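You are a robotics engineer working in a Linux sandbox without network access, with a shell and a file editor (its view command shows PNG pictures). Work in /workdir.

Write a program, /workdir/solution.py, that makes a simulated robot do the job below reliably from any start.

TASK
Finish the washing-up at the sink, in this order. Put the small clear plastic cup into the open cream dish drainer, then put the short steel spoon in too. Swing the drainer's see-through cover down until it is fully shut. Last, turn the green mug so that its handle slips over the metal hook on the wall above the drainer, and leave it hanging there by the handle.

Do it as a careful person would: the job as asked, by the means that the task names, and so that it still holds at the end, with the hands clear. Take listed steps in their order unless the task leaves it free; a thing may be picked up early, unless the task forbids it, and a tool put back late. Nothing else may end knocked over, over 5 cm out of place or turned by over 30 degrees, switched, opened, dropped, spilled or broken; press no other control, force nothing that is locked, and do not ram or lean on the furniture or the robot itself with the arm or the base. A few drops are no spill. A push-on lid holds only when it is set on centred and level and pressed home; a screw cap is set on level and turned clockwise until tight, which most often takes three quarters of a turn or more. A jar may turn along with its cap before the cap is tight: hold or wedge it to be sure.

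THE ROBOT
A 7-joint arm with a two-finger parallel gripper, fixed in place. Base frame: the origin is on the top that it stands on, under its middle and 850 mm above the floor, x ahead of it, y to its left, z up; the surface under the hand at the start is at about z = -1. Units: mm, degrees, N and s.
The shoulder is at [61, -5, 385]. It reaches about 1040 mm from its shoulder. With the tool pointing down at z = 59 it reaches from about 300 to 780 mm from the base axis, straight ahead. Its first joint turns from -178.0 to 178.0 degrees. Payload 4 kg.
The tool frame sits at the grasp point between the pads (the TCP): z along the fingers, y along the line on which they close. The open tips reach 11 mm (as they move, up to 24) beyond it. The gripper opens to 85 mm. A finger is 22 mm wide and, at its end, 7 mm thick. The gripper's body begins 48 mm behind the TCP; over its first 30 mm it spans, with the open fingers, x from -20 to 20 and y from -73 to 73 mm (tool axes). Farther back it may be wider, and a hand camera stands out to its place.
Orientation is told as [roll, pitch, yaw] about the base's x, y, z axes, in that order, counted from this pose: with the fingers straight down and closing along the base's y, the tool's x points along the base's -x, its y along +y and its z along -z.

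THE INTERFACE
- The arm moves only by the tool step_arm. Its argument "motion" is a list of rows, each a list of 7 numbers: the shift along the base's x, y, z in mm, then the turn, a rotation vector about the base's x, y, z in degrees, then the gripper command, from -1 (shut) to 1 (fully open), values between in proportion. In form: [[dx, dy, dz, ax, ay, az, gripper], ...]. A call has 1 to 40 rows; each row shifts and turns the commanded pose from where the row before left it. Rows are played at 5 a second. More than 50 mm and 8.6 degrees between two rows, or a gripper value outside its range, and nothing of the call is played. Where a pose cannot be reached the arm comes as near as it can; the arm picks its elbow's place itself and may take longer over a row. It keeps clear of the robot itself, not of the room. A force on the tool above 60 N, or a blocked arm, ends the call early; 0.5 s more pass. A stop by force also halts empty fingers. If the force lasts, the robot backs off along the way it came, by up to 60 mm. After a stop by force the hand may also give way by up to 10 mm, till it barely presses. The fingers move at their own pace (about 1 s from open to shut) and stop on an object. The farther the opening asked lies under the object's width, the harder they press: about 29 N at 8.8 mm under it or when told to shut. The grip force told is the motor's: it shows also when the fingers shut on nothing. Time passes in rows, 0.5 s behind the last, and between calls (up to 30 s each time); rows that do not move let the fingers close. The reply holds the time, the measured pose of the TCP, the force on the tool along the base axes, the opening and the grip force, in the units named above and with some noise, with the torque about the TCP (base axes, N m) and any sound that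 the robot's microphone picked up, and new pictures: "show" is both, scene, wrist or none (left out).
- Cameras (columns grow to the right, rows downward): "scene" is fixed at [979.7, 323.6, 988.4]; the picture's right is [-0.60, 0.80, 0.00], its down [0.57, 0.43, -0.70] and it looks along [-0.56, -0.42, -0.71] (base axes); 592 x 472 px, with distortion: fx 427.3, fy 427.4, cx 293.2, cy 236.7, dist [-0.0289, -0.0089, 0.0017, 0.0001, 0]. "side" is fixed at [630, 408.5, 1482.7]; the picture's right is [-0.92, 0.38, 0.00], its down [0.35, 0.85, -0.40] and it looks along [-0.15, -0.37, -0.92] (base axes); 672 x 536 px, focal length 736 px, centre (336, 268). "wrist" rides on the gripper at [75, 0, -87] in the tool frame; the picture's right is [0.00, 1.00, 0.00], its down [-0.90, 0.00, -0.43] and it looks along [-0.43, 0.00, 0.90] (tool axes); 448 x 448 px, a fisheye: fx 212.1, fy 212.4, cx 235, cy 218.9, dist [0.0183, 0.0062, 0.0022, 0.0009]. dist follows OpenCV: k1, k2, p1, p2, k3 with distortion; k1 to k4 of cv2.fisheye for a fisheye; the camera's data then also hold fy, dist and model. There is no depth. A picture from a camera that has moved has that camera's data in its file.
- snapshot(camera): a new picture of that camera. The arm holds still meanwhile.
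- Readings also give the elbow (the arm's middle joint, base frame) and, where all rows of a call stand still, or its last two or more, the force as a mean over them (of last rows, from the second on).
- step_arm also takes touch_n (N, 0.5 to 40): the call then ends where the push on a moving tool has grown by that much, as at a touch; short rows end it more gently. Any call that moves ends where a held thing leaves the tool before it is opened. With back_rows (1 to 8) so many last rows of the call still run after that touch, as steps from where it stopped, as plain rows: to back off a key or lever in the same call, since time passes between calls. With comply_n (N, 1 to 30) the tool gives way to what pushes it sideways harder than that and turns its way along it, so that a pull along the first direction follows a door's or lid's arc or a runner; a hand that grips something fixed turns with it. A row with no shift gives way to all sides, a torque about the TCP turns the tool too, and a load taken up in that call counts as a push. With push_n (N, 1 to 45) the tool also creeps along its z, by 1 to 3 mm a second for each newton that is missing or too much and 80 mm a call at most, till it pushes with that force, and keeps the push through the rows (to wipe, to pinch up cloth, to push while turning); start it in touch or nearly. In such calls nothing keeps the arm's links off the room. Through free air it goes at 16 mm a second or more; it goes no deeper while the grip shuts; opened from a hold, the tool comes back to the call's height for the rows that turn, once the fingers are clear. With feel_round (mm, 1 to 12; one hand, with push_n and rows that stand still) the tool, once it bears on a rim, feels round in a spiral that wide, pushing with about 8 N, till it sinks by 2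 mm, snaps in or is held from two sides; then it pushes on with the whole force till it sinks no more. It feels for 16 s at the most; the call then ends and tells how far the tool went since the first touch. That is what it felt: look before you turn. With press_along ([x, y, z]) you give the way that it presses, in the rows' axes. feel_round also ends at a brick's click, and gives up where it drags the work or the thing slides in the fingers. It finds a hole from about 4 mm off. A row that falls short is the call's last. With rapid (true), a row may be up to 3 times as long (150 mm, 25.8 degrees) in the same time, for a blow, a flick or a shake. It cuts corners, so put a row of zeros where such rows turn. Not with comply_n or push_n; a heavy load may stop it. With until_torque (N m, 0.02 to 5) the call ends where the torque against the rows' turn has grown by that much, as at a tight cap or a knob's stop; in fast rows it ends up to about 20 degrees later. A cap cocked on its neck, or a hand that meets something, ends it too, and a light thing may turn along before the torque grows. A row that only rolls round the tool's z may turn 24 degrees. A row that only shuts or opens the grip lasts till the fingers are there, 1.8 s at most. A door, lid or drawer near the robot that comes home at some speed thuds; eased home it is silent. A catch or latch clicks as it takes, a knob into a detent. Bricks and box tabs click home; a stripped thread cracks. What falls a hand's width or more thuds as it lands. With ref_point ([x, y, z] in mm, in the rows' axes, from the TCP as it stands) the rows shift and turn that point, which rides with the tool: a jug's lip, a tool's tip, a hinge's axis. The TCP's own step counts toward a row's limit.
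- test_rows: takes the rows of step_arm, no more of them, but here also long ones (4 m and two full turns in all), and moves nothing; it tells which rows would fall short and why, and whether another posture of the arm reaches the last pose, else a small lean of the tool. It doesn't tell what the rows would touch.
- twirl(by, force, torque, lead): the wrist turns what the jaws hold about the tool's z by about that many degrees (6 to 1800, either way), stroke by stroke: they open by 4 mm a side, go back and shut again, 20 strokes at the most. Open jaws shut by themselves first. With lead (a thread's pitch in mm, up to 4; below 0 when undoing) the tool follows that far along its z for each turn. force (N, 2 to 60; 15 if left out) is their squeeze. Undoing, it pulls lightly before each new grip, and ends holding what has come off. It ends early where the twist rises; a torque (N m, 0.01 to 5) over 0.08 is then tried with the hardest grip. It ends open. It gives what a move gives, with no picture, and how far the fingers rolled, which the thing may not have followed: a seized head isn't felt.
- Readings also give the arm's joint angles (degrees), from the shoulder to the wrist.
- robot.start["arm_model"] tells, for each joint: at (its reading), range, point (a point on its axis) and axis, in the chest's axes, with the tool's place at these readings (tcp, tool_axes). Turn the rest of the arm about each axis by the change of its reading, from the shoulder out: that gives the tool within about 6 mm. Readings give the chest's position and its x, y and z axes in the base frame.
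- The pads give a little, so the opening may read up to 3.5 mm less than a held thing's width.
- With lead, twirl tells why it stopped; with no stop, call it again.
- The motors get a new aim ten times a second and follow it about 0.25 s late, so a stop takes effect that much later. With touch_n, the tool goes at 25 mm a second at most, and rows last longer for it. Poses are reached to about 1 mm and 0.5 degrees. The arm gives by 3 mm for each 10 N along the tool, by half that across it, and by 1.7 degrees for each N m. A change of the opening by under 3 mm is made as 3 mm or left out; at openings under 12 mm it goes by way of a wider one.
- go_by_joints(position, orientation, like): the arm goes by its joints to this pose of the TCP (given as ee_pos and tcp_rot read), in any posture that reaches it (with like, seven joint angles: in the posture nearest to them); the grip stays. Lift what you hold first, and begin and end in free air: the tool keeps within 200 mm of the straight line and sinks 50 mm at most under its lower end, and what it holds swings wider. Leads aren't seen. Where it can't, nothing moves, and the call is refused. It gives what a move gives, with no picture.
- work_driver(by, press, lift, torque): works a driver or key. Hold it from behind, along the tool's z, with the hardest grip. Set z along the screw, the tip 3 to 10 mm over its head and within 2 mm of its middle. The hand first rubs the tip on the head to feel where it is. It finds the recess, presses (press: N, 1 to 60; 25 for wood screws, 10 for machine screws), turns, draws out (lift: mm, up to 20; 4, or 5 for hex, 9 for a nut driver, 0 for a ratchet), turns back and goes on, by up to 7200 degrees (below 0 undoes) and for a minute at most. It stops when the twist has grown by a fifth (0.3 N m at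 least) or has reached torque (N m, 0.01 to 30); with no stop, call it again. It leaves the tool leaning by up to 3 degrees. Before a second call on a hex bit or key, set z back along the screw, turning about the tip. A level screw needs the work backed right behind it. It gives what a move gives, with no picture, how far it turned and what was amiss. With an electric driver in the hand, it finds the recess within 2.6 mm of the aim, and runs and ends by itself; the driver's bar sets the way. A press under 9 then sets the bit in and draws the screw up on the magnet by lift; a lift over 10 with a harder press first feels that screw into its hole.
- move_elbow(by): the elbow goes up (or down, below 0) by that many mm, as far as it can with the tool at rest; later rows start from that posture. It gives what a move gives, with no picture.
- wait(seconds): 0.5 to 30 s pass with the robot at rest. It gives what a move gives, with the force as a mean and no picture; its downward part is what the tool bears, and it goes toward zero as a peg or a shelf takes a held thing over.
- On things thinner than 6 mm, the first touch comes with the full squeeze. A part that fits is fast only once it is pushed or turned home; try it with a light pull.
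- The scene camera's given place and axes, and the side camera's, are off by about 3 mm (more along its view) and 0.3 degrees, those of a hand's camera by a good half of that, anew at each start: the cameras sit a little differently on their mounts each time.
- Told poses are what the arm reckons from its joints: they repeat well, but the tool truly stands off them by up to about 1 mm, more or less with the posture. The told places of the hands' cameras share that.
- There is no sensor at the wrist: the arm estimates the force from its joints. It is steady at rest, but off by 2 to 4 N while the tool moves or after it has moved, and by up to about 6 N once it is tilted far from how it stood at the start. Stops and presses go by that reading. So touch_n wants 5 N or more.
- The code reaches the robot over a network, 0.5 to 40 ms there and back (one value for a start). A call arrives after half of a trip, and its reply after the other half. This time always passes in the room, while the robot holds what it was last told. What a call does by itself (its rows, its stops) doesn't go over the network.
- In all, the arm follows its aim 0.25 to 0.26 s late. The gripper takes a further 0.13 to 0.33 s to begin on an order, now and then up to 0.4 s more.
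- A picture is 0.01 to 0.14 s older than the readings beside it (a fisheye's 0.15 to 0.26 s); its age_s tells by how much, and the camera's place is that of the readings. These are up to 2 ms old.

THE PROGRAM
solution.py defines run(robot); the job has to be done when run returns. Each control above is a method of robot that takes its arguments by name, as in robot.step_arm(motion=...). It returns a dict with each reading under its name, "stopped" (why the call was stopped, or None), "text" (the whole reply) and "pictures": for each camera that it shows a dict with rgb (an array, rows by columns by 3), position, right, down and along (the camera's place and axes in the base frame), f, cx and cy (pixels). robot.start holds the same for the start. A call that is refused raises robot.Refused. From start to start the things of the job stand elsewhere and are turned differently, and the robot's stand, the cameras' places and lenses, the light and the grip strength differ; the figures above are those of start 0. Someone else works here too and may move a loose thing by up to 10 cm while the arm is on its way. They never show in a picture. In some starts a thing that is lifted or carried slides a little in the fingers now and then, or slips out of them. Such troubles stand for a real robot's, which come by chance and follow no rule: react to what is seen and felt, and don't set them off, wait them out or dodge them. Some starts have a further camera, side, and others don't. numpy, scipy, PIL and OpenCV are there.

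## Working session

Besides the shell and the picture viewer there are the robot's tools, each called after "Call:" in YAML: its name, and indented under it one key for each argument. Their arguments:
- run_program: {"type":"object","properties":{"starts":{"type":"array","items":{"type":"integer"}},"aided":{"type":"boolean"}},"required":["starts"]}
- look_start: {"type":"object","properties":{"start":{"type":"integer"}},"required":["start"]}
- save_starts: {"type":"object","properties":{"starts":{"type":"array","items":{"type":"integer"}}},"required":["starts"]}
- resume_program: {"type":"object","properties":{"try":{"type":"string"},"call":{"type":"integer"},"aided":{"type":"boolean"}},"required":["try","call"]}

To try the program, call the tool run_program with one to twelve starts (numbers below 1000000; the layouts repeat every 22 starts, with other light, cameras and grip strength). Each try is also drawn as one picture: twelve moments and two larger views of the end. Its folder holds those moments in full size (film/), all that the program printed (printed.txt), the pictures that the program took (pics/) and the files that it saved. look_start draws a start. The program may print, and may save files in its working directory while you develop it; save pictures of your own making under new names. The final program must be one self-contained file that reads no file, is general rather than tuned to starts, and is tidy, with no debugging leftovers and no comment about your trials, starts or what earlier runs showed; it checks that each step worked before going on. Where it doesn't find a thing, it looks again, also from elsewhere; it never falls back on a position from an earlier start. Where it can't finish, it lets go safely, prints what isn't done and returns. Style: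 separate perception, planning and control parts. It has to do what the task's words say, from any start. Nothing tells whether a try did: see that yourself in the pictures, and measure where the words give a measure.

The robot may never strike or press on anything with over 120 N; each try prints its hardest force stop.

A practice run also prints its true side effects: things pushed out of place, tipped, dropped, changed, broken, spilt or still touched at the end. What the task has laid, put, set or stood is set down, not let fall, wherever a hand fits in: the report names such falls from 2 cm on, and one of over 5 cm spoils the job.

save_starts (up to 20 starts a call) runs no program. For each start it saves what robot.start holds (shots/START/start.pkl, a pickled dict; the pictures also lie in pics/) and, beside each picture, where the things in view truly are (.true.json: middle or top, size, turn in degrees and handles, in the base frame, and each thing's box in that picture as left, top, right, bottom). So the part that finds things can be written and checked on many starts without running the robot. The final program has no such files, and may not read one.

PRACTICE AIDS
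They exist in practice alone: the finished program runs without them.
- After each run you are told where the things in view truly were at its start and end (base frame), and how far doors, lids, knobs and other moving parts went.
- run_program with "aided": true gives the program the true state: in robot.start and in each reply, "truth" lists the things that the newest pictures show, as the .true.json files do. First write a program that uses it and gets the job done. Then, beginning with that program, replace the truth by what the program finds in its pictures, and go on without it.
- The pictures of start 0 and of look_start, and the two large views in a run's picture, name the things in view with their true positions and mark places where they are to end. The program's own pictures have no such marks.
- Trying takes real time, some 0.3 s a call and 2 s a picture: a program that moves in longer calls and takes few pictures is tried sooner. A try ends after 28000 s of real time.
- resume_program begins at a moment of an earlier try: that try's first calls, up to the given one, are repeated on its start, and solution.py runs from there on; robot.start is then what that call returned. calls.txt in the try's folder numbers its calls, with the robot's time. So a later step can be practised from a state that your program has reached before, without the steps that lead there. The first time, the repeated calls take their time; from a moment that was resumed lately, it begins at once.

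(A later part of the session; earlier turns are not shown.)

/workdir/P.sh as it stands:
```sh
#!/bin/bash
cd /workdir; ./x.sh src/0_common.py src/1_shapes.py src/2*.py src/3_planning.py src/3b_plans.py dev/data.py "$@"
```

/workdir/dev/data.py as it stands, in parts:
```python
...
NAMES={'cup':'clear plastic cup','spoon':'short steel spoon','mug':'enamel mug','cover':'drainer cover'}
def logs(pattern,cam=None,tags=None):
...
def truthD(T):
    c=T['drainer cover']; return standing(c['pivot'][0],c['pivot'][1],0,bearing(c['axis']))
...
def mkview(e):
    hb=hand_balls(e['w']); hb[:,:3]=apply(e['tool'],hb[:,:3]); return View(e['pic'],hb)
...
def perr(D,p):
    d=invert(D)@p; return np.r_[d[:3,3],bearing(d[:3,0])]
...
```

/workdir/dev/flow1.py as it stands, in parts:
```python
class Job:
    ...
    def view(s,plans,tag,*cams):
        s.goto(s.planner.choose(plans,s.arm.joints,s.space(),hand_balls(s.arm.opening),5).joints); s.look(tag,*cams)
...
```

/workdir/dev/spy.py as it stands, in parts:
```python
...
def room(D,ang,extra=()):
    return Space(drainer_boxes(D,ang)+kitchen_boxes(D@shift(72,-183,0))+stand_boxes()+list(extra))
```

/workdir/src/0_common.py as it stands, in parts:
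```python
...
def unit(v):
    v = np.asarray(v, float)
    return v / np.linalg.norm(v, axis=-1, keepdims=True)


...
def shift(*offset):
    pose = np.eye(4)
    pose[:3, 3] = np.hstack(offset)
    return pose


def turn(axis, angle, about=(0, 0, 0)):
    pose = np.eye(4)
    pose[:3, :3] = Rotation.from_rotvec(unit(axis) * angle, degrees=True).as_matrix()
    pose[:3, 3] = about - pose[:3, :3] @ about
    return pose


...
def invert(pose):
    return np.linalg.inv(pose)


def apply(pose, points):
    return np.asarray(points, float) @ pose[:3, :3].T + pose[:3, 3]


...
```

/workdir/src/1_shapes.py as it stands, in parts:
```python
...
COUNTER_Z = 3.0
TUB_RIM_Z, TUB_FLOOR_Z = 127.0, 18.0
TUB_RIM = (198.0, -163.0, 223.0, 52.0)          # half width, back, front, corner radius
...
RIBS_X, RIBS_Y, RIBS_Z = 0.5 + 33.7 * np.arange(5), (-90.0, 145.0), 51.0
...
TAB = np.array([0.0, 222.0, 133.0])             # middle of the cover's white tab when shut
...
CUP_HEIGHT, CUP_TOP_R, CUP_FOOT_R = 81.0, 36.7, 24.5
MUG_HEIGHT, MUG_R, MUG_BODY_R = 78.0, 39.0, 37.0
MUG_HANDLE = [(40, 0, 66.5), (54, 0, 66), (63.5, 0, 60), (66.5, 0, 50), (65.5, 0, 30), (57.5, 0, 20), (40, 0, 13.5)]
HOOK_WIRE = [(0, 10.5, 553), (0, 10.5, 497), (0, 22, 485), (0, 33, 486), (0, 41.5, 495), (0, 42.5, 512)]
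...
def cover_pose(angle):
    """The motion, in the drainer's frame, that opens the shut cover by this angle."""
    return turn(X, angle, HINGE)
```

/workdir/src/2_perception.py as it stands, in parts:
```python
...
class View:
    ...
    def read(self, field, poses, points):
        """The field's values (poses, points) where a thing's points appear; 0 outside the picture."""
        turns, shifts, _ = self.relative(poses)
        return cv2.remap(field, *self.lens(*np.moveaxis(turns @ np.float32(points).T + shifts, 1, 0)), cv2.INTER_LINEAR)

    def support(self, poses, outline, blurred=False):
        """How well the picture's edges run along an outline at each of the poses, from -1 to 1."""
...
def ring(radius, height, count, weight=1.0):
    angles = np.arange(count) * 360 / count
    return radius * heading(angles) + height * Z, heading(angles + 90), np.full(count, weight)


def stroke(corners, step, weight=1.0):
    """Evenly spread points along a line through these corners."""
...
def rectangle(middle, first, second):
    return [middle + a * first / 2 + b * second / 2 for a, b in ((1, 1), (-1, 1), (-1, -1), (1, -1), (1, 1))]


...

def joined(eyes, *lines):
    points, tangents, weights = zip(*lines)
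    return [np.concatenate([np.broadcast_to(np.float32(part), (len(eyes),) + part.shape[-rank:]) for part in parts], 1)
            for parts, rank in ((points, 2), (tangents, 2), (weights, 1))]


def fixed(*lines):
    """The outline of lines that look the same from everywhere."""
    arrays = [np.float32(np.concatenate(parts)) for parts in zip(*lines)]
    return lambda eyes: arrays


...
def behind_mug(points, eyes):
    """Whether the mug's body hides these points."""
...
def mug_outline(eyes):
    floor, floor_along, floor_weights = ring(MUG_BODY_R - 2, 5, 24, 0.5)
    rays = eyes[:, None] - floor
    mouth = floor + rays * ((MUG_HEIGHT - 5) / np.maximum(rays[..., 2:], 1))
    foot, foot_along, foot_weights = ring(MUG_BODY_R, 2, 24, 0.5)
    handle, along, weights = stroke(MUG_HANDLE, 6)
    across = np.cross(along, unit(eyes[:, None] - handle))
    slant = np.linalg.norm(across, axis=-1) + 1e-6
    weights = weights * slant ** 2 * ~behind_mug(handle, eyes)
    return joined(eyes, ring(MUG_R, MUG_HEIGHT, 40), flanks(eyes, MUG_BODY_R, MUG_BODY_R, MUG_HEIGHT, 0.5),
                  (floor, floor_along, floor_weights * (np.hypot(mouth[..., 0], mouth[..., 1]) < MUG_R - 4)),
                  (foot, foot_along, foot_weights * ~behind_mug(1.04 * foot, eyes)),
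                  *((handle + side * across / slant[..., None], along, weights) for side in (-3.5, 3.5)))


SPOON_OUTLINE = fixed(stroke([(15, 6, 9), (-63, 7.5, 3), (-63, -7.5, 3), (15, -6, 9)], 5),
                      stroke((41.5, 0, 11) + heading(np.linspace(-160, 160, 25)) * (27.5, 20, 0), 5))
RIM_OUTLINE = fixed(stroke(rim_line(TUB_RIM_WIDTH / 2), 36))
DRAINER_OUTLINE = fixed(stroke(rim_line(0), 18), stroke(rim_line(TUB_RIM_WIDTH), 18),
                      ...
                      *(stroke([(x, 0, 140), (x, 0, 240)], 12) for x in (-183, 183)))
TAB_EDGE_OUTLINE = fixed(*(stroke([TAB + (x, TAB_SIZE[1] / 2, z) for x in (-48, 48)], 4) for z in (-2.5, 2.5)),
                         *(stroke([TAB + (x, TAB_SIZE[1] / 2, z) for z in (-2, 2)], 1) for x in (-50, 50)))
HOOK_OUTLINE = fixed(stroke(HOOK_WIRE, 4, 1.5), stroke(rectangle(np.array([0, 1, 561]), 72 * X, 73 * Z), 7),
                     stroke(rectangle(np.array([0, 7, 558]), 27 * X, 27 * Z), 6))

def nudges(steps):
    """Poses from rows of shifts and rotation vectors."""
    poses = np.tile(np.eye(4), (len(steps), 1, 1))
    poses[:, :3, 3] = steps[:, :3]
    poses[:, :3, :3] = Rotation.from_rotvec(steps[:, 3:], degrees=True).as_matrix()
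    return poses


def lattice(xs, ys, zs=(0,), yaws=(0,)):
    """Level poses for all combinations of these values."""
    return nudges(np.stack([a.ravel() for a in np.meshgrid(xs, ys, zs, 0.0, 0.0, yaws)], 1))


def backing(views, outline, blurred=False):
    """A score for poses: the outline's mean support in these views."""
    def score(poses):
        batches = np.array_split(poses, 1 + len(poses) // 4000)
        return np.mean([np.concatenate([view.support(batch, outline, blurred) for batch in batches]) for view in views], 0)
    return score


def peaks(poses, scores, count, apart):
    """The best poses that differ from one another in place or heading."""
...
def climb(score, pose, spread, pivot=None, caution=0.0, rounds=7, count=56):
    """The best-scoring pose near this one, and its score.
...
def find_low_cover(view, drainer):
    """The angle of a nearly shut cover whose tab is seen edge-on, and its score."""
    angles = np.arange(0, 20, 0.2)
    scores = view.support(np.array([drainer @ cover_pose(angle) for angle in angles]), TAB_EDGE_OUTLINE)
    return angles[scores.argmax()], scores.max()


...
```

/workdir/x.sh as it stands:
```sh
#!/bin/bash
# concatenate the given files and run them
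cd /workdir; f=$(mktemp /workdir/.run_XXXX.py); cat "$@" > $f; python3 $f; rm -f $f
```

```bash
cd /workdir; python3 - <<'EOF'
s=open('src/2_perception.py').read()
s=s.replace('''def joined(eyes, *lines):''','''def tube(eyes, line, radius):
    """The two edges of a round rod along a line."""
    middle, along, weights = line
    across = np.cross(along, unit(eyes[:, None] - middle))
    slant = np.linalg.norm(across, axis=-1) + 1e-6
    return [(middle + side * across / slant[..., None], along, weights * slant ** 2) for side in (-radius, radius)]


def joined(eyes, *lines):''')
s=s.replace('''    across = np.cross(along, unit(eyes[:, None] - handle))
    slant = np.linalg.norm(across, axis=-1) + 1e-6
    weights = weights * slant ** 2 * ~behind_mug(handle, eyes)
''','')
s=s.replace('''                  *((handle + side * across / slant[..., None], along, weights) for side in (-3.5, 3.5)))
''','''                  *tube(eyes, (handle, along, weights * ~behind_mug(handle, eyes)), 3.5))


PS=dict(r=1.5,pw=72,ph=73,pz=561,py=1,qw=27,qh=27,qz=558,qy=7,ww=1.0)
def hook_outline(eyes):
    return joined(eyes, *tube(eyes, stroke(HOOK_WIRE, 5,PS['ww']), PS['r']), stroke(rectangle(np.array([0, PS['py'], PS['pz']]), PS['pw'] * X, PS['ph'] * Z), 7),
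                  stroke(rectangle(np.array([0, PS['qy'], PS['qz']]), PS['qw'] * X, PS['qh'] * Z), 6))
''')
s=s[:s.index("HOOK_OUTLINE = fixed")]+s[s.index("\n\ndef nudges"):]
s=s.replace("HOOK_OUTLINE","hook_outline")
open('src/2_perception.py','w').write(s)
EOF
cat > dev/p20.py <<'EOF'
R=[]
for run in ('013_start2','013_start3','013_start4','013_start5','013_start6'):
    E=list(logs(run,'wrist',['hook1','hook2'])); R.append((truthD(E[0]['T'])@shift(72,-175,0),[mkview(e) for e in E]))
def ev():
    F=[climb(backing(V,hook_outline),W,(2,2,2,0,0,0),rounds=9,count=70) for W,V in R]
    return f'{np.mean([f[1] for f in F]):.4f} '+' '.join(str(perr(W,f[0])[:3]) for f,(W,V) in zip(F,R))
print(ev())
for k,vals in dict(r=(1.1,1.9,2.3),pw=(69,70.5,73.5),ph=(69,71,75),pz=(559.5,562.5),py=(-1,3),qw=(25,29),qh=(25,29),qz=(557,559),qy=(5,9)).items():
    old=PS[k]
    for x in vals: PS[k]=x; print(k,x,ev())
    PS[k]=old
EOF
./P.sh dev/p20.py
```

```text
0.4930 [-1.1  0.8  0.8] [ 1.2 -3.9  0.1] [-0.9  1.4  0.6] [-1.7 -0.7  0.8] [-0.3  2.1  2. ]
r 1.1 0.4971 [-0.8  0.6  0.9] [ 1.4 -3.9  0.1] [-0.8  1.3  0.6] [-1.5 -0.8  0.8] [-0.2  2.1  2. ]
r 1.9 0.4841 [-1.2  0.8  0.8] [ 1.2 -3.7  0.1] [-0.9  1.5  0.7] [-1.7 -0.6  0.8] [-0.2  2.   2. ]
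r 2.3 0.4705 [-1.1  0.8  0.8] [ 1.1 -3.8  0.1] [-1.   1.6  0.6] [-1.7 -0.6  0.9] [-0.2  2.   2. ]
pw 69 0.4914 [-1.2  1.   0.9] [ 1.2 -3.8  0.3] [-0.8  1.3  0.6] [-1.5 -0.4  0.8] [-0.3  2.1  2.1]
pw 70.5 0.4967 [-1.1  0.9  0.9] [ 1.3 -3.9  0.2] [-0.8  1.4  0.6] [-1.6 -0.4  0.8] [-0.3  2.1  2.1]
pw 73.5 0.4849 [-1.1  0.8  0.8] [ 1.3 -3.9  0.2] [-0.8  1.3  0.6] [-0.4 -1.5  0.8] [-0.3  2.   2. ]
ph 69 0.4741 [-1.   0.3 -0.8] [ 1.3 -3.9 -0.5] [-0.9  1.3 -0.7] [-1.5 -0.4 -0.3] [-0.2  1.9  0.8]
ph 71 0.4821 [-0.9 -0.1 -0.9] [ 1.1 -3.6 -0.5] [-1.   1.7  0.7] [-1.9 -0.1  0.7] [-0.2  1.8  1.1]
ph 75 0.4992 [-0.9  0.1  0.9] [ 1.5 -4.1  0.8] [-0.6  0.8  0.8] [-1.  -1.5  0.8] [-0.2  1.7  2.4]
pz 559.5 0.4803 [-1.   0.6  1.7] [ 1.3 -4.   0.5] [-0.9  1.5  1.4] [-1.8 -0.4  1.7] [-0.2  1.6  2.7]
pz 562.5 0.4846 [-1.1  0.5 -0.3] [ 1.3 -3.9 -0.4] [-0.8  1.3 -0.2] [-1.5 -0.9 -0.1] [-0.2  2.   1.1]
py -1 0.4748 [-1.1  1.7  0.8] [ 1.7 -3.8 -0.3] [-0.8  2.   0.7] [-1.8 -0.1  0.8] [-0.2  2.7  1.9]
py 3 0.4958 [-1.  -0.2  0.9] [ 0.9 -4.2  0.4] [-0.9  0.5  0.7] [-1.2 -1.5  0.7] [-0.3  1.2  2. ]
qw 25 0.4864 [-1.1  0.7  0.7] [ 1.2 -3.8 -0. ] [-1.1  1.6  0.5] [-2.2 -0.6  0.7] [-0.3  2.2  1.8]
qw 29 0.4885 [-1.   0.6  0.8] [ 1.2 -3.8  0.2] [-0.9  1.3  0.6] [-1.7 -0.5  0.8] [-0.2  1.9  2. ]
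qh 25 0.4885 [-1.1  0.6  0.7] [ 1.1 -3.8 -0. ] [-1.1  1.5  0.6] [-2.3 -0.5  0.6] [-0.3  2.   1.7]
qh 29 0.4814 [-1.1  0.6  0.8] [ 1.2 -3.9  0.2] [-1.   1.4  0.7] [-1.9 -0.7  1. ] [-0.2  1.8  1.9]
qz 557 0.4915 [-1.1  0.8  1.1] [ 1.2 -3.7  0.5] [-0.9  1.4  1. ] [-1.7 -0.8  1.1] [-0.3  2.1  2.2]
qz 559 0.4850 [-1.1  0.6  0.3] [ 1.3 -3.9 -0.2] [-0.8  1.3  0.2] [-1.5 -0.9  0.5] [-0.2  1.8  1.6]
qy 5 0.4916 [-1.1  1.1  0.9] [ 1.3 -3.9  0.2] [-0.8  1.6  0.6] [-1.5 -0.3  0.8] [-0.3  2.2  2. ]
qy 9 0.4880 [-1.1  0.6  0.8] [ 1.2 -3.9  0. ] [-0.9  1.2  0.7] [-1.7 -1.1  0.8] [-0.2  1.8  1.9]
```

```bash
cd /workdir; cat > dev/p21.py <<'EOF'
TOP=fixed(stroke(rectangle(TAB+2.5*Z, 100*X, 24*Y)[:2],4,0.5),stroke(rectangle(TAB+2.5*Z, 100*X, 24*Y)[2:4],4,0.5),*(stroke([TAB+(x,y,2.5) for y in(-11,11)],2) for x in(-50,50)))
for e in logs('013_start*','wrist',['shut','mugview']):
    v=mkview(e); D=truthD(e['T']); p,s=climb(backing([v],DRAINER_OUTLINE),D,(3,3,0,0,0,0.6),pivot=D@shift(0,30,0))
    A=np.r_[np.arange(-4,8,0.5),np.arange(8,60,2)]; sc=v.support(np.array([p@cover_pose(a) for a in A]),TOP)
    print(e['id'],A[sc.argmax()],(100*sc).round().astype(int).tolist())
EOF
./P.sh dev/p21.py
```

```text
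013_start0:42:shut -1.0 [19, 21, 25, 30, 35, 38, 39, 36, 31, 25, 20, 14, 8, 2, -2, -5, -7, -8, -7, -6, -4, -2, 1, 1, -3, -6, 21, 0, 6, -4, -1, 5, 6, -4, -1, 0, 0, 0, 0, 0, 0, 0, 0, 0, 0, 0, 0, 0, 0, 0]
013_start0:47:mugview 0.0 [12, 12, 10, 11, 18, 24, 28, 36, 44, 38, 27, 15, 6, -3, -1, 8, 11, 13, 15, 13, 3, -3, -2, -2, -2, 5, 5, 5, -1, 0, 0, 0, 0, 0, 0, 0, 0, 0, 0, 0, 0, 0, 0, 0, 0, 0, 0, 0, 0, 0]
013_start0:67:mugview 0.0 [12, 12, 12, 11, 16, 23, 29, 37, 44, 41, 27, 13, 4, 0, 9, 17, 15, 10, 10, 8, 4, 5, 4, 2, -2, 7, 4, 5, -1, 0, 0, 0, 0, 0, 0, 0, 0, 0, 0, 0, 0, 0, 0, 0, 0, 0, 0, 0, 0, 0]
013_start2:23:shut -1.5 [24, 26, 30, 33, 36, 37, 35, 30, 24, 17, 10, 3, -2, -5, -8, -10, -11, -11, -10, -7, -7, -5, -2, -1, -3, -8, 14, 5, 3, -4, 0, 4, 8, 6, 0, 0, 0, 0, 0, 0, 0, 0, 0, 0, 0, 0, 0, 0, 0, 0]
013_start2:28:mugview -4.0 [0, 0, 0, 0, 0, 0, 0, 0, 0, 0, 0, 0, 0, 0, 0, 0, 0, 0, 0, 0, 0, 0, 0, 0, 0, 0, 0, 0, 0, 0, 0, 0, 0, 0, 0, 0, 0, 0, 0, 0, 0, 0, 0, 0, 0, 0, 0, 0, 0, 0]
013_start3:23:shut -1.0 [17, 19, 22, 25, 28, 30, 30, 28, 25, 23, 21, 18, 13, 7, 1, -2, -4, -6, -7, -7, -7, -5, -2, -1, -5, -14, 11, 4, 2, -4, -2, 5, 10, -1, 0, 0, 0, 0, 0, 0, 0, 0, 0, 0, 0, 0, 0, 0, 0, 0]
013_start3:28:mugview 0.5 [5, 5, 10, 16, 22, 25, 31, 38, 44, 44, 37, 21, 5, 3, 7, 10, 8, 7, 4, -1, -2, 1, 5, 7, 7, 3, 0, 0, 0, 0, 0, 0, 0, 0, 0, 0, 0, 0, 0, 0, 0, 0, 0, 0, 0, 0, 0, 0, 0, 0]
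013_start4:23:shut -1.5 [22, 26, 30, 35, 38, 38, 36, 31, 26, 21, 15, 9, 3, -2, -7, -9, -12, -12, -12, -11, -10, -8, -6, -5, -8, -7, 17, -2, 5, -5, -1, 7, 12, 7, 0, 0, 0, 0, 0, 0, 0, 0, 0, 0, 0, 0, 0, 0, 0, 0]
013_start4:28:mugview -0.5 [4, 8, 10, 13, 21, 29, 35, 39, 36, 29, 20, 10, 5, 0, -3, -3, -2, -1, 1, 1, 1, 1, 0, -3, -4, -8, -3, 0, 0, 0, 0, 0, 0, 0, 0, 0, 0, 0, 0, 0, 0, 0, 0, 0, 0, 0, 0, 0, 0, 0]
013_start5:35:shut -4.0 [29, 29, 27, 24, 22, 21, 21, 22, 22, 21, 18, 13, 6, 2, -1, 0, -1, -3, -5, -7, -9, -12, -13, -11, -10, -11, 24, 7, 4, -7, -4, 4, 4, 1, 0, 0, 0, 0, 0, 0, 0, 0, 0, 0, 0, 0, 0, 0, 0, 0]
013_start5:40:mugview -4.0 [0, 0, 0, 0, 0, 0, 0, 0, 0, 0, 0, 0, 0, 0, 0, 0, 0, 0, 0, 0, 0, 0, 0, 0, 0, 0, 0, 0, 0, 0, 0, 0, 0, 0, 0, 0, 0, 0, 0, 0, 0, 0, 0, 0, 0, 0, 0, 0, 0, 0]
013_start6:31:shut -0.5 [28, 28, 28, 29, 32, 35, 39, 41, 39, 33, 23, 13, 5, 0, -4, -7, -11, -14, -15, -14, -13, -11, -8, -6, -3, -1, 13, 11, 5, -2, -2, 5, 7, 1, -1, 0, 0, 0, 0, 0, 0, 0, 0, 0, 0, 0, 0, 0, 0, 0]
013_start6:36:mugview -0.5 [4, -2, -2, 5, 18, 30, 39, 44, 44, 38, 27, 15, 8, 6, 8, 7, 6, 8, 16, 24, 21, 10, 8, 12, 12, -2, -5, 15, 0, 7, -6, 4, 3, 2, 4, -4, 0, 4, 0, 0, 0, 0, 0, 0, 0, 0, 0, 0, 0, 0]
```

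```bash
cd /workdir; python3 - <<'EOF'
s=open('src/2_perception.py').read()
a=s.index("PS=dict(r=1.5"); b=s.index("\n\nSPOON_OUTLINE")
s=s[:a]+'''def hook_outline(eyes):
    return joined(eyes, *tube(eyes, stroke(HOOK_WIRE, 5), 1.2), stroke(rectangle((0, 2, 561.5), 71 * X, 74.5 * Z), 7),
                  stroke(rectangle((0, 7, 558), 27 * X, 27 * Z), 6))
'''+s[b:]
a=s.index("TAB_EDGE_OUTLINE = fixed"); b=s.index("\n\ndef nudges")
s=s[:a]+'''TAB_OUTLINE = fixed(*(stroke([TAB + (x, y, 2.5) for x in (-50, 50)], 8) for y in (-12, 12)),
                    *(stroke([TAB + (x, y, 2.5) for y in (-11, 11)], 2) for x in (-50, 50)))
'''+s[b:]
s=s.replace('''    """The angle of a nearly shut cover whose tab is seen edge-on, and its score."""
    angles = np.arange(0, 20, 0.2)
    scores = view.support(np.array([drainer @ cover_pose(angle) for angle in angles]), TAB_EDGE_OUTLINE)''','''    """The angle of a shut or nearly shut cover whose tab is seen from above, and its score."""
    angles = np.arange(-1, 20, 0.2)
    scores = view.support(np.array([drainer @ cover_pose(angle) for angle in angles]), TAB_OUTLINE)''')
open('src/2_perception.py','w').write(s)
EOF
cat > src/2b_things.py <<'EOF'


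@dataclass
class Kind:
    """How a loose thing looks and lies. A rest is its pose in a level frame, with the headings worth trying."""

    outline: object
    rests: dict
    core: np.ndarray
    green: bool
    sure: float


@dataclass
class Thing:
    """A loose thing as it was found: its place is a level frame on the surface under it."""

    name: str
    rest: str
    place: np.ndarray
    score: float

    @property
    def lie(self):
        return KINDS[self.name].rests[self.rest][0]

    @property
    def pose(self):
        return self.place @ self.lie


def on_its_side(foot, top, height, roll=0.0):
    """A vessel lying with its mouth towards x."""
    taper = np.degrees(np.arctan2(top - foot, height))
    return shift(-height / 2, 0, 0) @ turn(Y, 90 - taper) @ shift(-foot, 0, 0) @ turn(Z, roll)


def on_its_head(height):
    return turn(X, 180, height / 2 * Z)


KINDS = {
    "cup": Kind(cup_outline, {"upright": (np.eye(4), [0]), "inverted": (on_its_head(CUP_HEIGHT), [0]),
                              "lying": (on_its_side(CUP_FOOT_R, CUP_TOP_R + 1, CUP_HEIGHT), range(0, 360, 12))},
                np.vstack([ring(18, z, 4)[0] for z in (30, 70)]), False, 0.34),
    "spoon": Kind(SPOON_OUTLINE, {"upright": (np.eye(4), range(0, 360, 8))},
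                  np.array([(x, 0, 8) for x in (-40, 0, 40)]), False, 0.42),
    "mug": Kind(mug_outline, {"upright": (np.eye(4), range(0, 360, 8)), "inverted": (on_its_head(MUG_HEIGHT), range(0, 360, 8)),
                              "lying left": (on_its_side(MUG_BODY_R, MUG_R + 2, MUG_HEIGHT, 58), range(0, 360, 8)),
                              "lying right": (on_its_side(MUG_BODY_R, MUG_R + 2, MUG_HEIGHT, -58), range(0, 360, 8))},
                np.vstack([ring(31, 68, 12)[0], stroke(MUG_HANDLE[1:-1], 10)[0]]), True, 0.55),
}


def in_tub(spots):
    """Whether spots in the drainer's frame lie within the rim."""
    half, back, front, _ = TUB_RIM
    return (np.abs(spots[..., 0]) < half) & (spots[..., 1] > back) & (spots[..., 1] < front)


def open_spots(drainer, eye, step):
    """Level frames on the counter, the tub's floor and its ribs that the tub's wall does not hide from the eye."""
    frames = lattice(np.arange(-330, 420, step), np.arange(-150, 430, step))
    x, y = frames[:, :2, 3].T
    inside = (np.abs(x) < 150) & (y > -105) & (y < 175)
    frames[:, 2, 3] = np.where(inside, np.where(x < RIBS_X[0] - 12, TUB_FLOOR_Z, RIBS_Z), COUNTER_Z)
    eye, tops = apply(invert(drainer), eye), frames[:, :3, 3] + 15 * Z
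    at_rim = tops + (eye - tops) * (TUB_RIM_Z - tops[:, 2:]) / (eye[2] - tops[:, 2:])
    beside = (np.abs(x) > 185) | (y > 205)
    return drainer @ frames[np.where(in_tub(at_rim), inside, beside)]


def likeness(views, kind, blurred=False):
    """A score for poses of a thing, from its outline and its colour."""
    edges = backing(views, kind.outline, blurred)

    def score(poses):
        green = np.mean([view.read(view.green, poses, kind.core).mean(1) for view in views], 0)
        return edges(poses) + (0.2 if kind.green else -0.4) * green
    return score


def find_thing(view, drainer, name, rests, near=None, reach=130.0):
    """The best match for a thing in one of these rests, anywhere in view or near a spot; None if there is no room."""
    kind, finds = KINDS[name], []
    spots = open_spots(drainer, view.eye, 5)
    if near is not None:
        spots = spots[np.linalg.norm(spots[:, :2, 3] - near[:2], axis=1) < reach]
    for rest in rests if len(spots) else ():
        lie, yaws = kind.rests[rest]
        clear, green = (view.read(field, spots @ lie, kind.core).mean(1) for field in (view.clear, view.green))
        likely = spots[(clear > 0.5) & ((green > 0.3) == kind.green)]
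        poses = (likely[:, None] @ lattice(0, 0, yaws=yaws)).reshape(-1, 4, 4)
        if len(poses):
            scores = np.concatenate([likeness([view], kind, True)(part @ lie) for part in np.array_split(poses, 1 + len(poses) // 30000)])
            finds += [refine_thing([view], Thing(name, rest, place, 0.0)) for place in peaks(poses, scores, 5, 20)]
    return max(finds, key=lambda thing: thing.score, default=None)


def refine_thing(views, thing, caution=0.0):
    kind = KINDS[thing.name]
    spread = (3, 3, 0, 0, 0, 3 * (len(kind.rests[thing.rest][1]) > 1))
    pose, score = climb(likeness(views, kind), thing.pose, spread, thing.place, caution)
    return replace(thing, place=pose @ invert(thing.lie), score=score)
EOF
cat > dev/p22.py <<'EOF'
import sys
for name,tags in (('cup',('survey','cuphover','cupleft','trouble')),('spoon',('survey','spoonhover','spoonleft','trouble')),('mug',('survey','mugview','mughover'))):
  for e in logs('01[23]_start*','wrist',tags):
    if e['id'].startswith('012_start0') and name!='cup': continue
    t=e['T'].get(NAMES[name]); v=mkview(e); D=truthD(e['T']); out=f"{name} {e['id']:27s} tilt {t['tilt']:3d} {'live' if NAMES[name] in e['live'] else '----'}"
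    for rest in KINDS[name].rests:
        t0=time.time(); f=find_thing(v,D,name,[rest])
        if f is None: out+=' | none'; continue
        c=apply(f.pose,dict(cup=(0,0,40.5),spoon=(0,0,4),mug=(15.5,0,39))[name]); d=np.linalg.norm(c-t['centre'])
        out+=f" | {rest[:7]} {f.score:.2f} d {d:3.0f} {'' if d<10 else apply(invert(D),f.place[:3,3]).round().astype(int)} {time.time()-t0:.1f}s"
    print(out)
EOF
./P.sh dev/p22.py
```

```text
cup 012_start0:0:survey         tilt   0 live | upright 0.45 d   3  0.1s | inverte 0.33 d 208 [380 382   3] 0.1s | lying 0.36 d 219 [377 392   3] 1.5s
cup 012_start0:3:cuphover       tilt   0 live | upright 0.48 d   1  0.1s | inverte 0.21 d  63 [227 160   3] 0.1s | lying 0.35 d 179 [366 352   3] 1.2s
cup 012_start0:5:trouble        tilt  81 live | upright 0.24 d  20 [-84  40  18] 0.0s | inverte 0.22 d  50 [-80 -26  18] 0.1s | lying 0.54 d   3  0.3s
cup 012_start0:11:survey        tilt  81 live | upright 0.22 d 400 [ 283 -145    3] 0.1s | inverte 0.27 d 463 [370 -88   3] 0.1s | lying 0.37 d 373 [ 74 364   3] 1.2s
cup 012_start1:0:survey         tilt   0 live | upright 0.49 d   3  0.1s | inverte 0.25 d 131 [395 202   3] 0.1s | lying 0.31 d 272 [ 66 349   3] 1.3s
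cup 012_start1:3:cuphover       tilt   0 live | upright 0.35 d   2  0.1s | inverte 0.27 d 207 [ 48 263   3] 0.1s | lying 0.38 d 187 [ 68 262   3] 1.3s
cup 012_start1:4:cuphover       tilt   0 live | upright 0.49 d   4  0.1s | inverte 0.24 d 175 [376 381   3] 0.1s | lying 0.44 d 307 [-32 370   3] 1.1s
cup 012_start1:7:cupleft        tilt   0 live | upright 0.44 d   3  0.1s | inverte 0.18 d 356 [-303  343    3] 0.1s | lying 0.39 d  85 [-45 102  18] 0.4s
cup 013_start0:0:survey         tilt   0 live | upright 0.46 d   3  0.1s | inverte 0.33 d 207 [380 382   3] 0.1s | lying 0.36 d 218 [377 392   3] 1.1s
cup 013_start0:3:cuphover       tilt   0 live | upright 0.48 d   1  0.1s | inverte 0.23 d  64 [227 160   3] 0.1s | lying 0.35 d 179 [366 352   3] 1.2s
cup 013_start0:5:trouble        tilt   0 live | upright 0.47 d   2  0.1s | inverte 0.23 d 272 [-178  330    3] 0.1s | lying 0.37 d  91 [-45  99  18] 0.5s
cup 013_start0:11:survey        tilt   0 live | upright 0.26 d 381 [165 300   3] 0.1s | inverte 0.25 d 377 [140 322   3] 0.1s | lying 0.41 d 213 [-222  259    3] 0.9s
cup 013_start0:14:cuphover      tilt   0 live | upright 0.48 d   2  0.0s | inverte 0.16 d 146 [  1 110  51] 0.0s | lying 0.32 d 140 [-35 -40  18] 0.4s
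cup 013_start0:17:cupleft       tilt   0 live | upright 0.54 d   1  0.0s | inverte 0.19 d  66 [-59   2  18] 0.0s | lying 0.39 d  62 [-46  39  18] 0.3s
cup 013_start0:21:trouble       tilt   0 live | upright 0.26 d 297 [ 48 291   3] 0.1s | inverte 0.26 d 546 [310 387   3] 0.1s | lying 0.37 d 332 [-141  375    3] 1.1s
cup 013_start0:28:trouble       tilt   0 live | upright 0.28 d 385 [148 325   3] 0.1s | inverte 0.36 d 593 [375 379   3] 0.1s | lying 0.41 d 336 [-184  373    3] 1.1s
cup 013_start0:57:trouble       tilt   0 live | upright 0.26 d 233 [ 84 -80  51] 0.1s | inverte 0.26 d 466 [351  -9   3] 0.1s | lying 0.49 d 139 [28 63 51] 0.7s
cup 013_start2:0:survey         tilt   0 live | upright 0.44 d   2  0.1s | inverte 0.29 d  14 [179 310   3] 0.1s | lying 0.40 d 405 [-221  228    3] 0.8s
cup 013_start2:3:cuphover       tilt   0 live | upright 0.48 d   2  0.1s | inverte 0.33 d 217 [376 383   3] 0.1s | lying 0.35 d 246 [406 387   3] 1.0s
cup 013_start2:6:cupleft        tilt   0 live | upright 0.46 d   3  0.0s | inverte 0.18 d  83 [-43  -7  18] 0.0s | lying 0.38 d  87 [-45 101  18] 0.3s
cup 013_start3:0:survey         tilt   0 live | upright 0.44 d   2  0.1s | inverte 0.32 d 201 [380 380   3] 0.1s | lying 0.34 d 207 [374 391   3] 1.0s
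cup 013_start3:3:cuphover       tilt   0 live | upright 0.49 d   3  0.1s | inverte 0.24 d 104 [207 175   3] 0.1s | lying 0.29 d 328 [-108  378    3] 1.2s
cup 013_start3:6:cupleft        tilt   0 live | upright 0.47 d   3  0.0s | inverte 0.17 d 105 [-40 120  18] 0.0s | lying 0.38 d  63 [-45  32  18] 0.3s
cup 013_start4:0:survey         tilt   0 live | upright 0.57 d   2  0.1s | inverte 0.32 d  15 [238 321   3] 0.1s | lying 0.35 d 180 [ 74 364   3] 1.1s
cup 013_start4:3:cuphover       tilt   0 live | upright 0.52 d   1  0.1s | inverte 0.33 d 154 [374 382   3] 0.1s | lying 0.42 d 118 [138 372   3] 0.9s
cup 013_start4:6:cupleft        tilt   0 live | upright 0.48 d   3  0.0s | inverte 0.17 d  66 [-119  107   18] 0.0s | lying 0.39 d  63 [-47  60  18] 0.4s
cup 013_start5:0:survey         tilt   0 live | upright 0.54 d   1  0.1s | inverte 0.27 d  14 [228 311   3] 0.1s | lying 0.41 d 410 [-173  233    3] 0.9s
cup 013_start5:3:cuphover       tilt   0 live | upright 0.49 d   2  0.1s | inverte 0.27 d 163 [374 380   3] 0.1s | lying 0.29 d 175 [384 381   3] 1.3s
cup 013_start5:6:trouble        tilt   0 live | upright 0.28 d   4  0.1s | inverte 0.22 d 525 [-295  214    3] 0.1s | lying 0.29 d 132 [328 158   3] 0.9s
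cup 013_start5:12:survey        tilt   0 live | upright 0.47 d   2  0.1s | inverte 0.31 d  13 [241 245   3] 0.1s | lying 0.34 d 443 [-213  232    3] 1.0s
cup 013_start5:15:cuphover      tilt   0 live | upright 0.46 d   2  0.1s | inverte 0.25 d 400 [ 272 -158    3] 0.1s | lying 0.42 d 341 [-90 364   3] 1.0s
cup 013_start5:18:cupleft       tilt   0 live | upright 0.46 d   2  0.0s | inverte 0.17 d  62 [-144   95   18] 0.0s | lying 0.36 d  64 [-48  63  18] 0.3s
cup 013_start6:0:survey         tilt   0 live | upright 0.44 d   1  0.1s | inverte 0.30 d 167 [377 383   3] 0.1s | lying 0.38 d 175 [375 393   3] 1.0s
cup 013_start6:3:cuphover       tilt   0 live | upright 0.46 d   2  0.1s | inverte 0.35 d 171 [380 387   3] 0.1s | lying 0.43 d 169 [384 381   3] 1.0s
cup 013_start6:6:cupleft        tilt   0 live | upright 0.38 d   1  0.1s | inverte 0.17 d  68 [-62  -4  18] 0.1s | lying 0.36 d  68 [-45  62  18] 0.4s
cup 013_start6:10:trouble       tilt   0 live | upright 0.24 d 391 [149 329   3] 0.1s | inverte 0.26 d 228 [100 110  51] 0.1s | lying 0.36 d 220 [-226  224    3] 1.4s
spoon 012_start1:0:survey         tilt   4 live | upright 0.54 d   2  1.5s
spoon 012_start1:10:spoonhover    tilt   4 live | upright 0.54 d   2  1.4s
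spoon 012_start1:13:spoonleft     tilt   4 live | upright 0.58 d   3  1.2s
spoon 013_start0:0:survey         tilt   4 live | upright 0.48 d   2  1.4s
spoon 013_start0:5:trouble        tilt   4 live | upright 0.42 d 262 [71 54 51] 0.7s
spoon 013_start0:11:survey        tilt   4 live | upright 0.52 d   2  1.2s
spoon 013_start0:20:spoonhover    tilt   4 live | upright 0.58 d   1  1.5s
spoon 013_start0:21:trouble       tilt   4 live | upright 0.54 d   2  1.5s
spoon 013_start0:27:spoonhover    tilt   4 live | upright 0.55 d   2  1.4s
spoon 013_start0:28:trouble       tilt 180 live | upright 0.46 d   4  1.6s
spoon 013_start0:57:trouble       tilt 180 live | upright 0.46 d 338 [ -9 -41  51] 0.9s
spoon 013_start2:0:survey         tilt   4 live | upright 0.45 d   1  1.1s
spoon 013_start2:9:spoonhover     tilt   4 live | upright 0.53 d   1  1.4s
spoon 013_start2:12:spoonleft     tilt   4 live | upright 0.52 d   2  0.9s
spoon 013_start3:0:survey         tilt   4 live | upright 0.44 d   1  1.5s
spoon 013_start3:9:spoonhover     tilt   4 live | upright 0.49 d   0  1.5s
spoon 013_start3:12:spoonleft     tilt   4 live | upright 0.53 d   3  1.0s
spoon 013_start4:0:survey         tilt   4 live | upright 0.53 d   2  1.5s
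spoon 013_start4:9:spoonhover     tilt   4 live | upright 0.48 d   1  1.2s
spoon 013_start4:12:spoonleft     tilt   4 live | upright 0.59 d   1  1.0s
spoon 013_start5:0:survey         tilt   4 live | upright 0.51 d   2  1.3s
spoon 013_start5:6:trouble        tilt   4 live | upright 0.44 d   2  1.4s
spoon 013_start5:12:survey        tilt   4 live | upright 0.49 d   2  1.3s
spoon 013_start5:21:spoonhover    tilt   4 live | upright 0.49 d   2  1.2s
spoon 013_start5:24:spoonleft     tilt   4 live | upright 0.59 d   2  0.9s
spoon 013_start6:0:survey         tilt   4 live | upright 0.48 d   2  1.3s
spoon 013_start6:9:spoonhover     tilt   4 live | upright 0.51 d   1  1.3s
spoon 013_start6:10:trouble       tilt   4 live | upright 0.36 d 355 [-16 -24  18] 1.6s
spoon 013_start6:16:spoonhover    tilt   4 live | upright 0.51 d   1  1.2s
spoon 013_start6:19:spoonleft     tilt   4 live | upright 0.58 d   1  0.9s
mug 012_start1:0:survey         tilt   0 live | none | inverte 0.34 d  49 [280  -1   3] 0.1s | lying l 0.32 d  17 [241  79   3] 0.1s | lying r 0.34 d  27 [260  44   3] 0.1s
mug 012_start1:28:mugview       tilt   0 live | upright 0.88 d   2  0.1s | inverte 0.63 d   4  0.2s | lying l 0.52 d  19 [254  56   3] 0.2s | lying r 0.52 d  20 [260  57   3] 0.2s
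mug 012_start1:31:mughover      tilt   0 live | upright 0.78 d  29 [258  64   3] 0.1s | inverte 0.43 d   1  0.2s | lying l 0.49 d  46 [254  90   3] 0.2s | lying r 0.46 d  42 [254  91   3] 0.2s
mug 013_start0:0:survey         tilt   0 live | upright 0.59 d   3  0.3s | inverte 0.50 d   3  0.4s | lying l 0.38 d  22 [258  95   3] 0.3s | lying r 0.43 d  16 [251  62   3] 0.3s
mug 013_start0:11:survey        tilt   0 live | upright 0.25 d  67 [213 125   3] 0.1s | inverte 0.32 d  38 [238  77   3] 0.1s | lying l 0.34 d  69 [208  98   3] 0.1s | lying r 0.35 d  70 [207  95   3] 0.2s
mug 013_start0:47:mugview       tilt   0 live | upright 0.74 d   3  0.1s | inverte 0.55 d   7  0.2s | lying l 0.51 d  13 [272  41   3] 0.2s | lying r 0.51 d  12 [260  46   3] 0.2s
mug 013_start0:50:mughover      tilt   0 live | upright 0.78 d  28 [266  49   3] 0.1s | inverte 0.53 d  30 [265  45   3] 0.3s | lying l 0.44 d  23 [244  36   3] 0.3s | lying r 0.39 d  17 [256  54   3] 0.2s
mug 013_start0:67:mugview       tilt  71 live | none | none | none | none
mug 013_start2:0:survey         tilt   0 live | upright 0.27 d  71 [234 135   3] 0.1s | inverte 0.28 d  45 [237 110   3] 0.2s | lying l 0.32 d  97 [222 141   3] 0.2s | lying r 0.36 d  93 [214 137   3] 0.2s
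mug 013_start2:28:mugview       tilt   0 live | upright 0.83 d   1  0.2s | inverte 0.59 d   3  0.2s | lying l 0.53 d  22 [256  62   3] 0.2s | lying r 0.51 d  21 [244  65   3] 0.2s
mug 013_start2:31:mughover      tilt   0 live | upright 0.73 d  30 [250  69   3] 0.2s | inverte 0.42 d  33 [250  71   3] 0.2s | lying l 0.48 d  48 [245  95   3] 0.3s | lying r 0.44 d  29 [253  74   3] 0.2s
mug 013_start3:0:survey         tilt   0 live | upright 0.38 d  65 [267  98   3] 0.2s | inverte 0.45 d   5  0.3s | lying l 0.47 d  17 [290  24   3] 0.3s | lying r 0.39 d  15 [278  34   3] 0.3s
mug 013_start3:28:mugview       tilt   0 live | upright 0.79 d   3  0.1s | inverte 0.55 d   7  0.2s | lying l 0.47 d  17 [275  33   3] 0.2s | lying r 0.49 d  21 [290  38   3] 0.2s
mug 013_start3:31:mughover      tilt   0 live | upright 0.68 d  11 [282  38   3] 0.2s | inverte 0.51 d   2  0.4s | lying l 0.46 d  18 [291  26   3] 0.4s | lying r 0.48 d  16 [283  22   3] 0.4s
mug 013_start4:0:survey         tilt   0 live | upright 0.60 d   4  0.2s | inverte 0.52 d  11 [262 125   3] 0.4s | lying l 0.50 d  20 [265 118   3] 0.3s | lying r 0.52 d  46 [277  77   3] 0.3s
mug 013_start4:28:mugview       tilt   0 live | upright 0.78 d   1  0.1s | inverte 0.58 d   2  0.2s | lying l 0.51 d  28 [268 125   3] 0.2s | lying r 0.51 d  16 [268 138   3] 0.2s
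mug 013_start4:31:mughover      tilt   0 live | upright 0.67 d  30 [264 128   3] 0.1s | inverte 0.38 d  55 [269 151   3] 0.2s | lying l 0.45 d  48 [264 155   3] 0.2s | lying r 0.40 d  46 [267 154   3] 0.2s
mug 013_start5:0:survey         tilt   0 live | upright 0.26 d  79 [238 145   3] 0.1s | inverte 0.31 d  48 [232 112   3] 0.1s | lying l 0.33 d  98 [222 142   3] 0.2s | lying r 0.36 d  95 [214 138   3] 0.2s
mug 013_start5:12:survey        tilt   0 live | upright 0.27 d  78 [215 132   3] 0.1s | inverte 0.30 d  47 [235 111   3] 0.2s | lying l 0.34 d  97 [223 141   3] 0.2s | lying r 0.37 d  49 [224 106   3] 0.2s
mug 013_start5:40:mugview       tilt   0 live | upright 0.84 d   3  0.1s | inverte 0.60 d   5  0.2s | lying l 0.50 d  23 [248  63   3] 0.2s | lying r 0.50 d  22 [258  62   3] 0.2s
mug 013_start5:43:mughover      tilt   0 live | upright 0.78 d  30 [253  68   3] 0.1s | inverte 0.56 d   4  0.2s | lying l 0.45 d  14 [263  51   3] 0.2s | lying r 0.43 d  24 [247  89   3] 0.2s
mug 013_start6:0:survey         tilt   0 live | upright 0.65 d   4  0.2s | inverte 0.56 d   4  0.3s | lying l 0.55 d  14 [259  53   3] 0.4s | lying r 0.49 d  17 [255  54   3] 0.4s
mug 013_start6:36:mugview       tilt   0 live | upright 0.83 d   1  0.1s | inverte 0.61 d   7  0.1s | lying l 0.53 d  22 [259  61   3] 0.1s | lying r 0.52 d  21 [238  75   3] 0.1s
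mug 013_start6:39:mughover      tilt   0 live | upright 0.78 d  30 [252  69   3] 0.1s | inverte 0.47 d   4  0.2s | lying l 0.45 d  46 [225  77   3] 0.2s | lying r 0.42 d  38 [226  81   3] 0.2s
```

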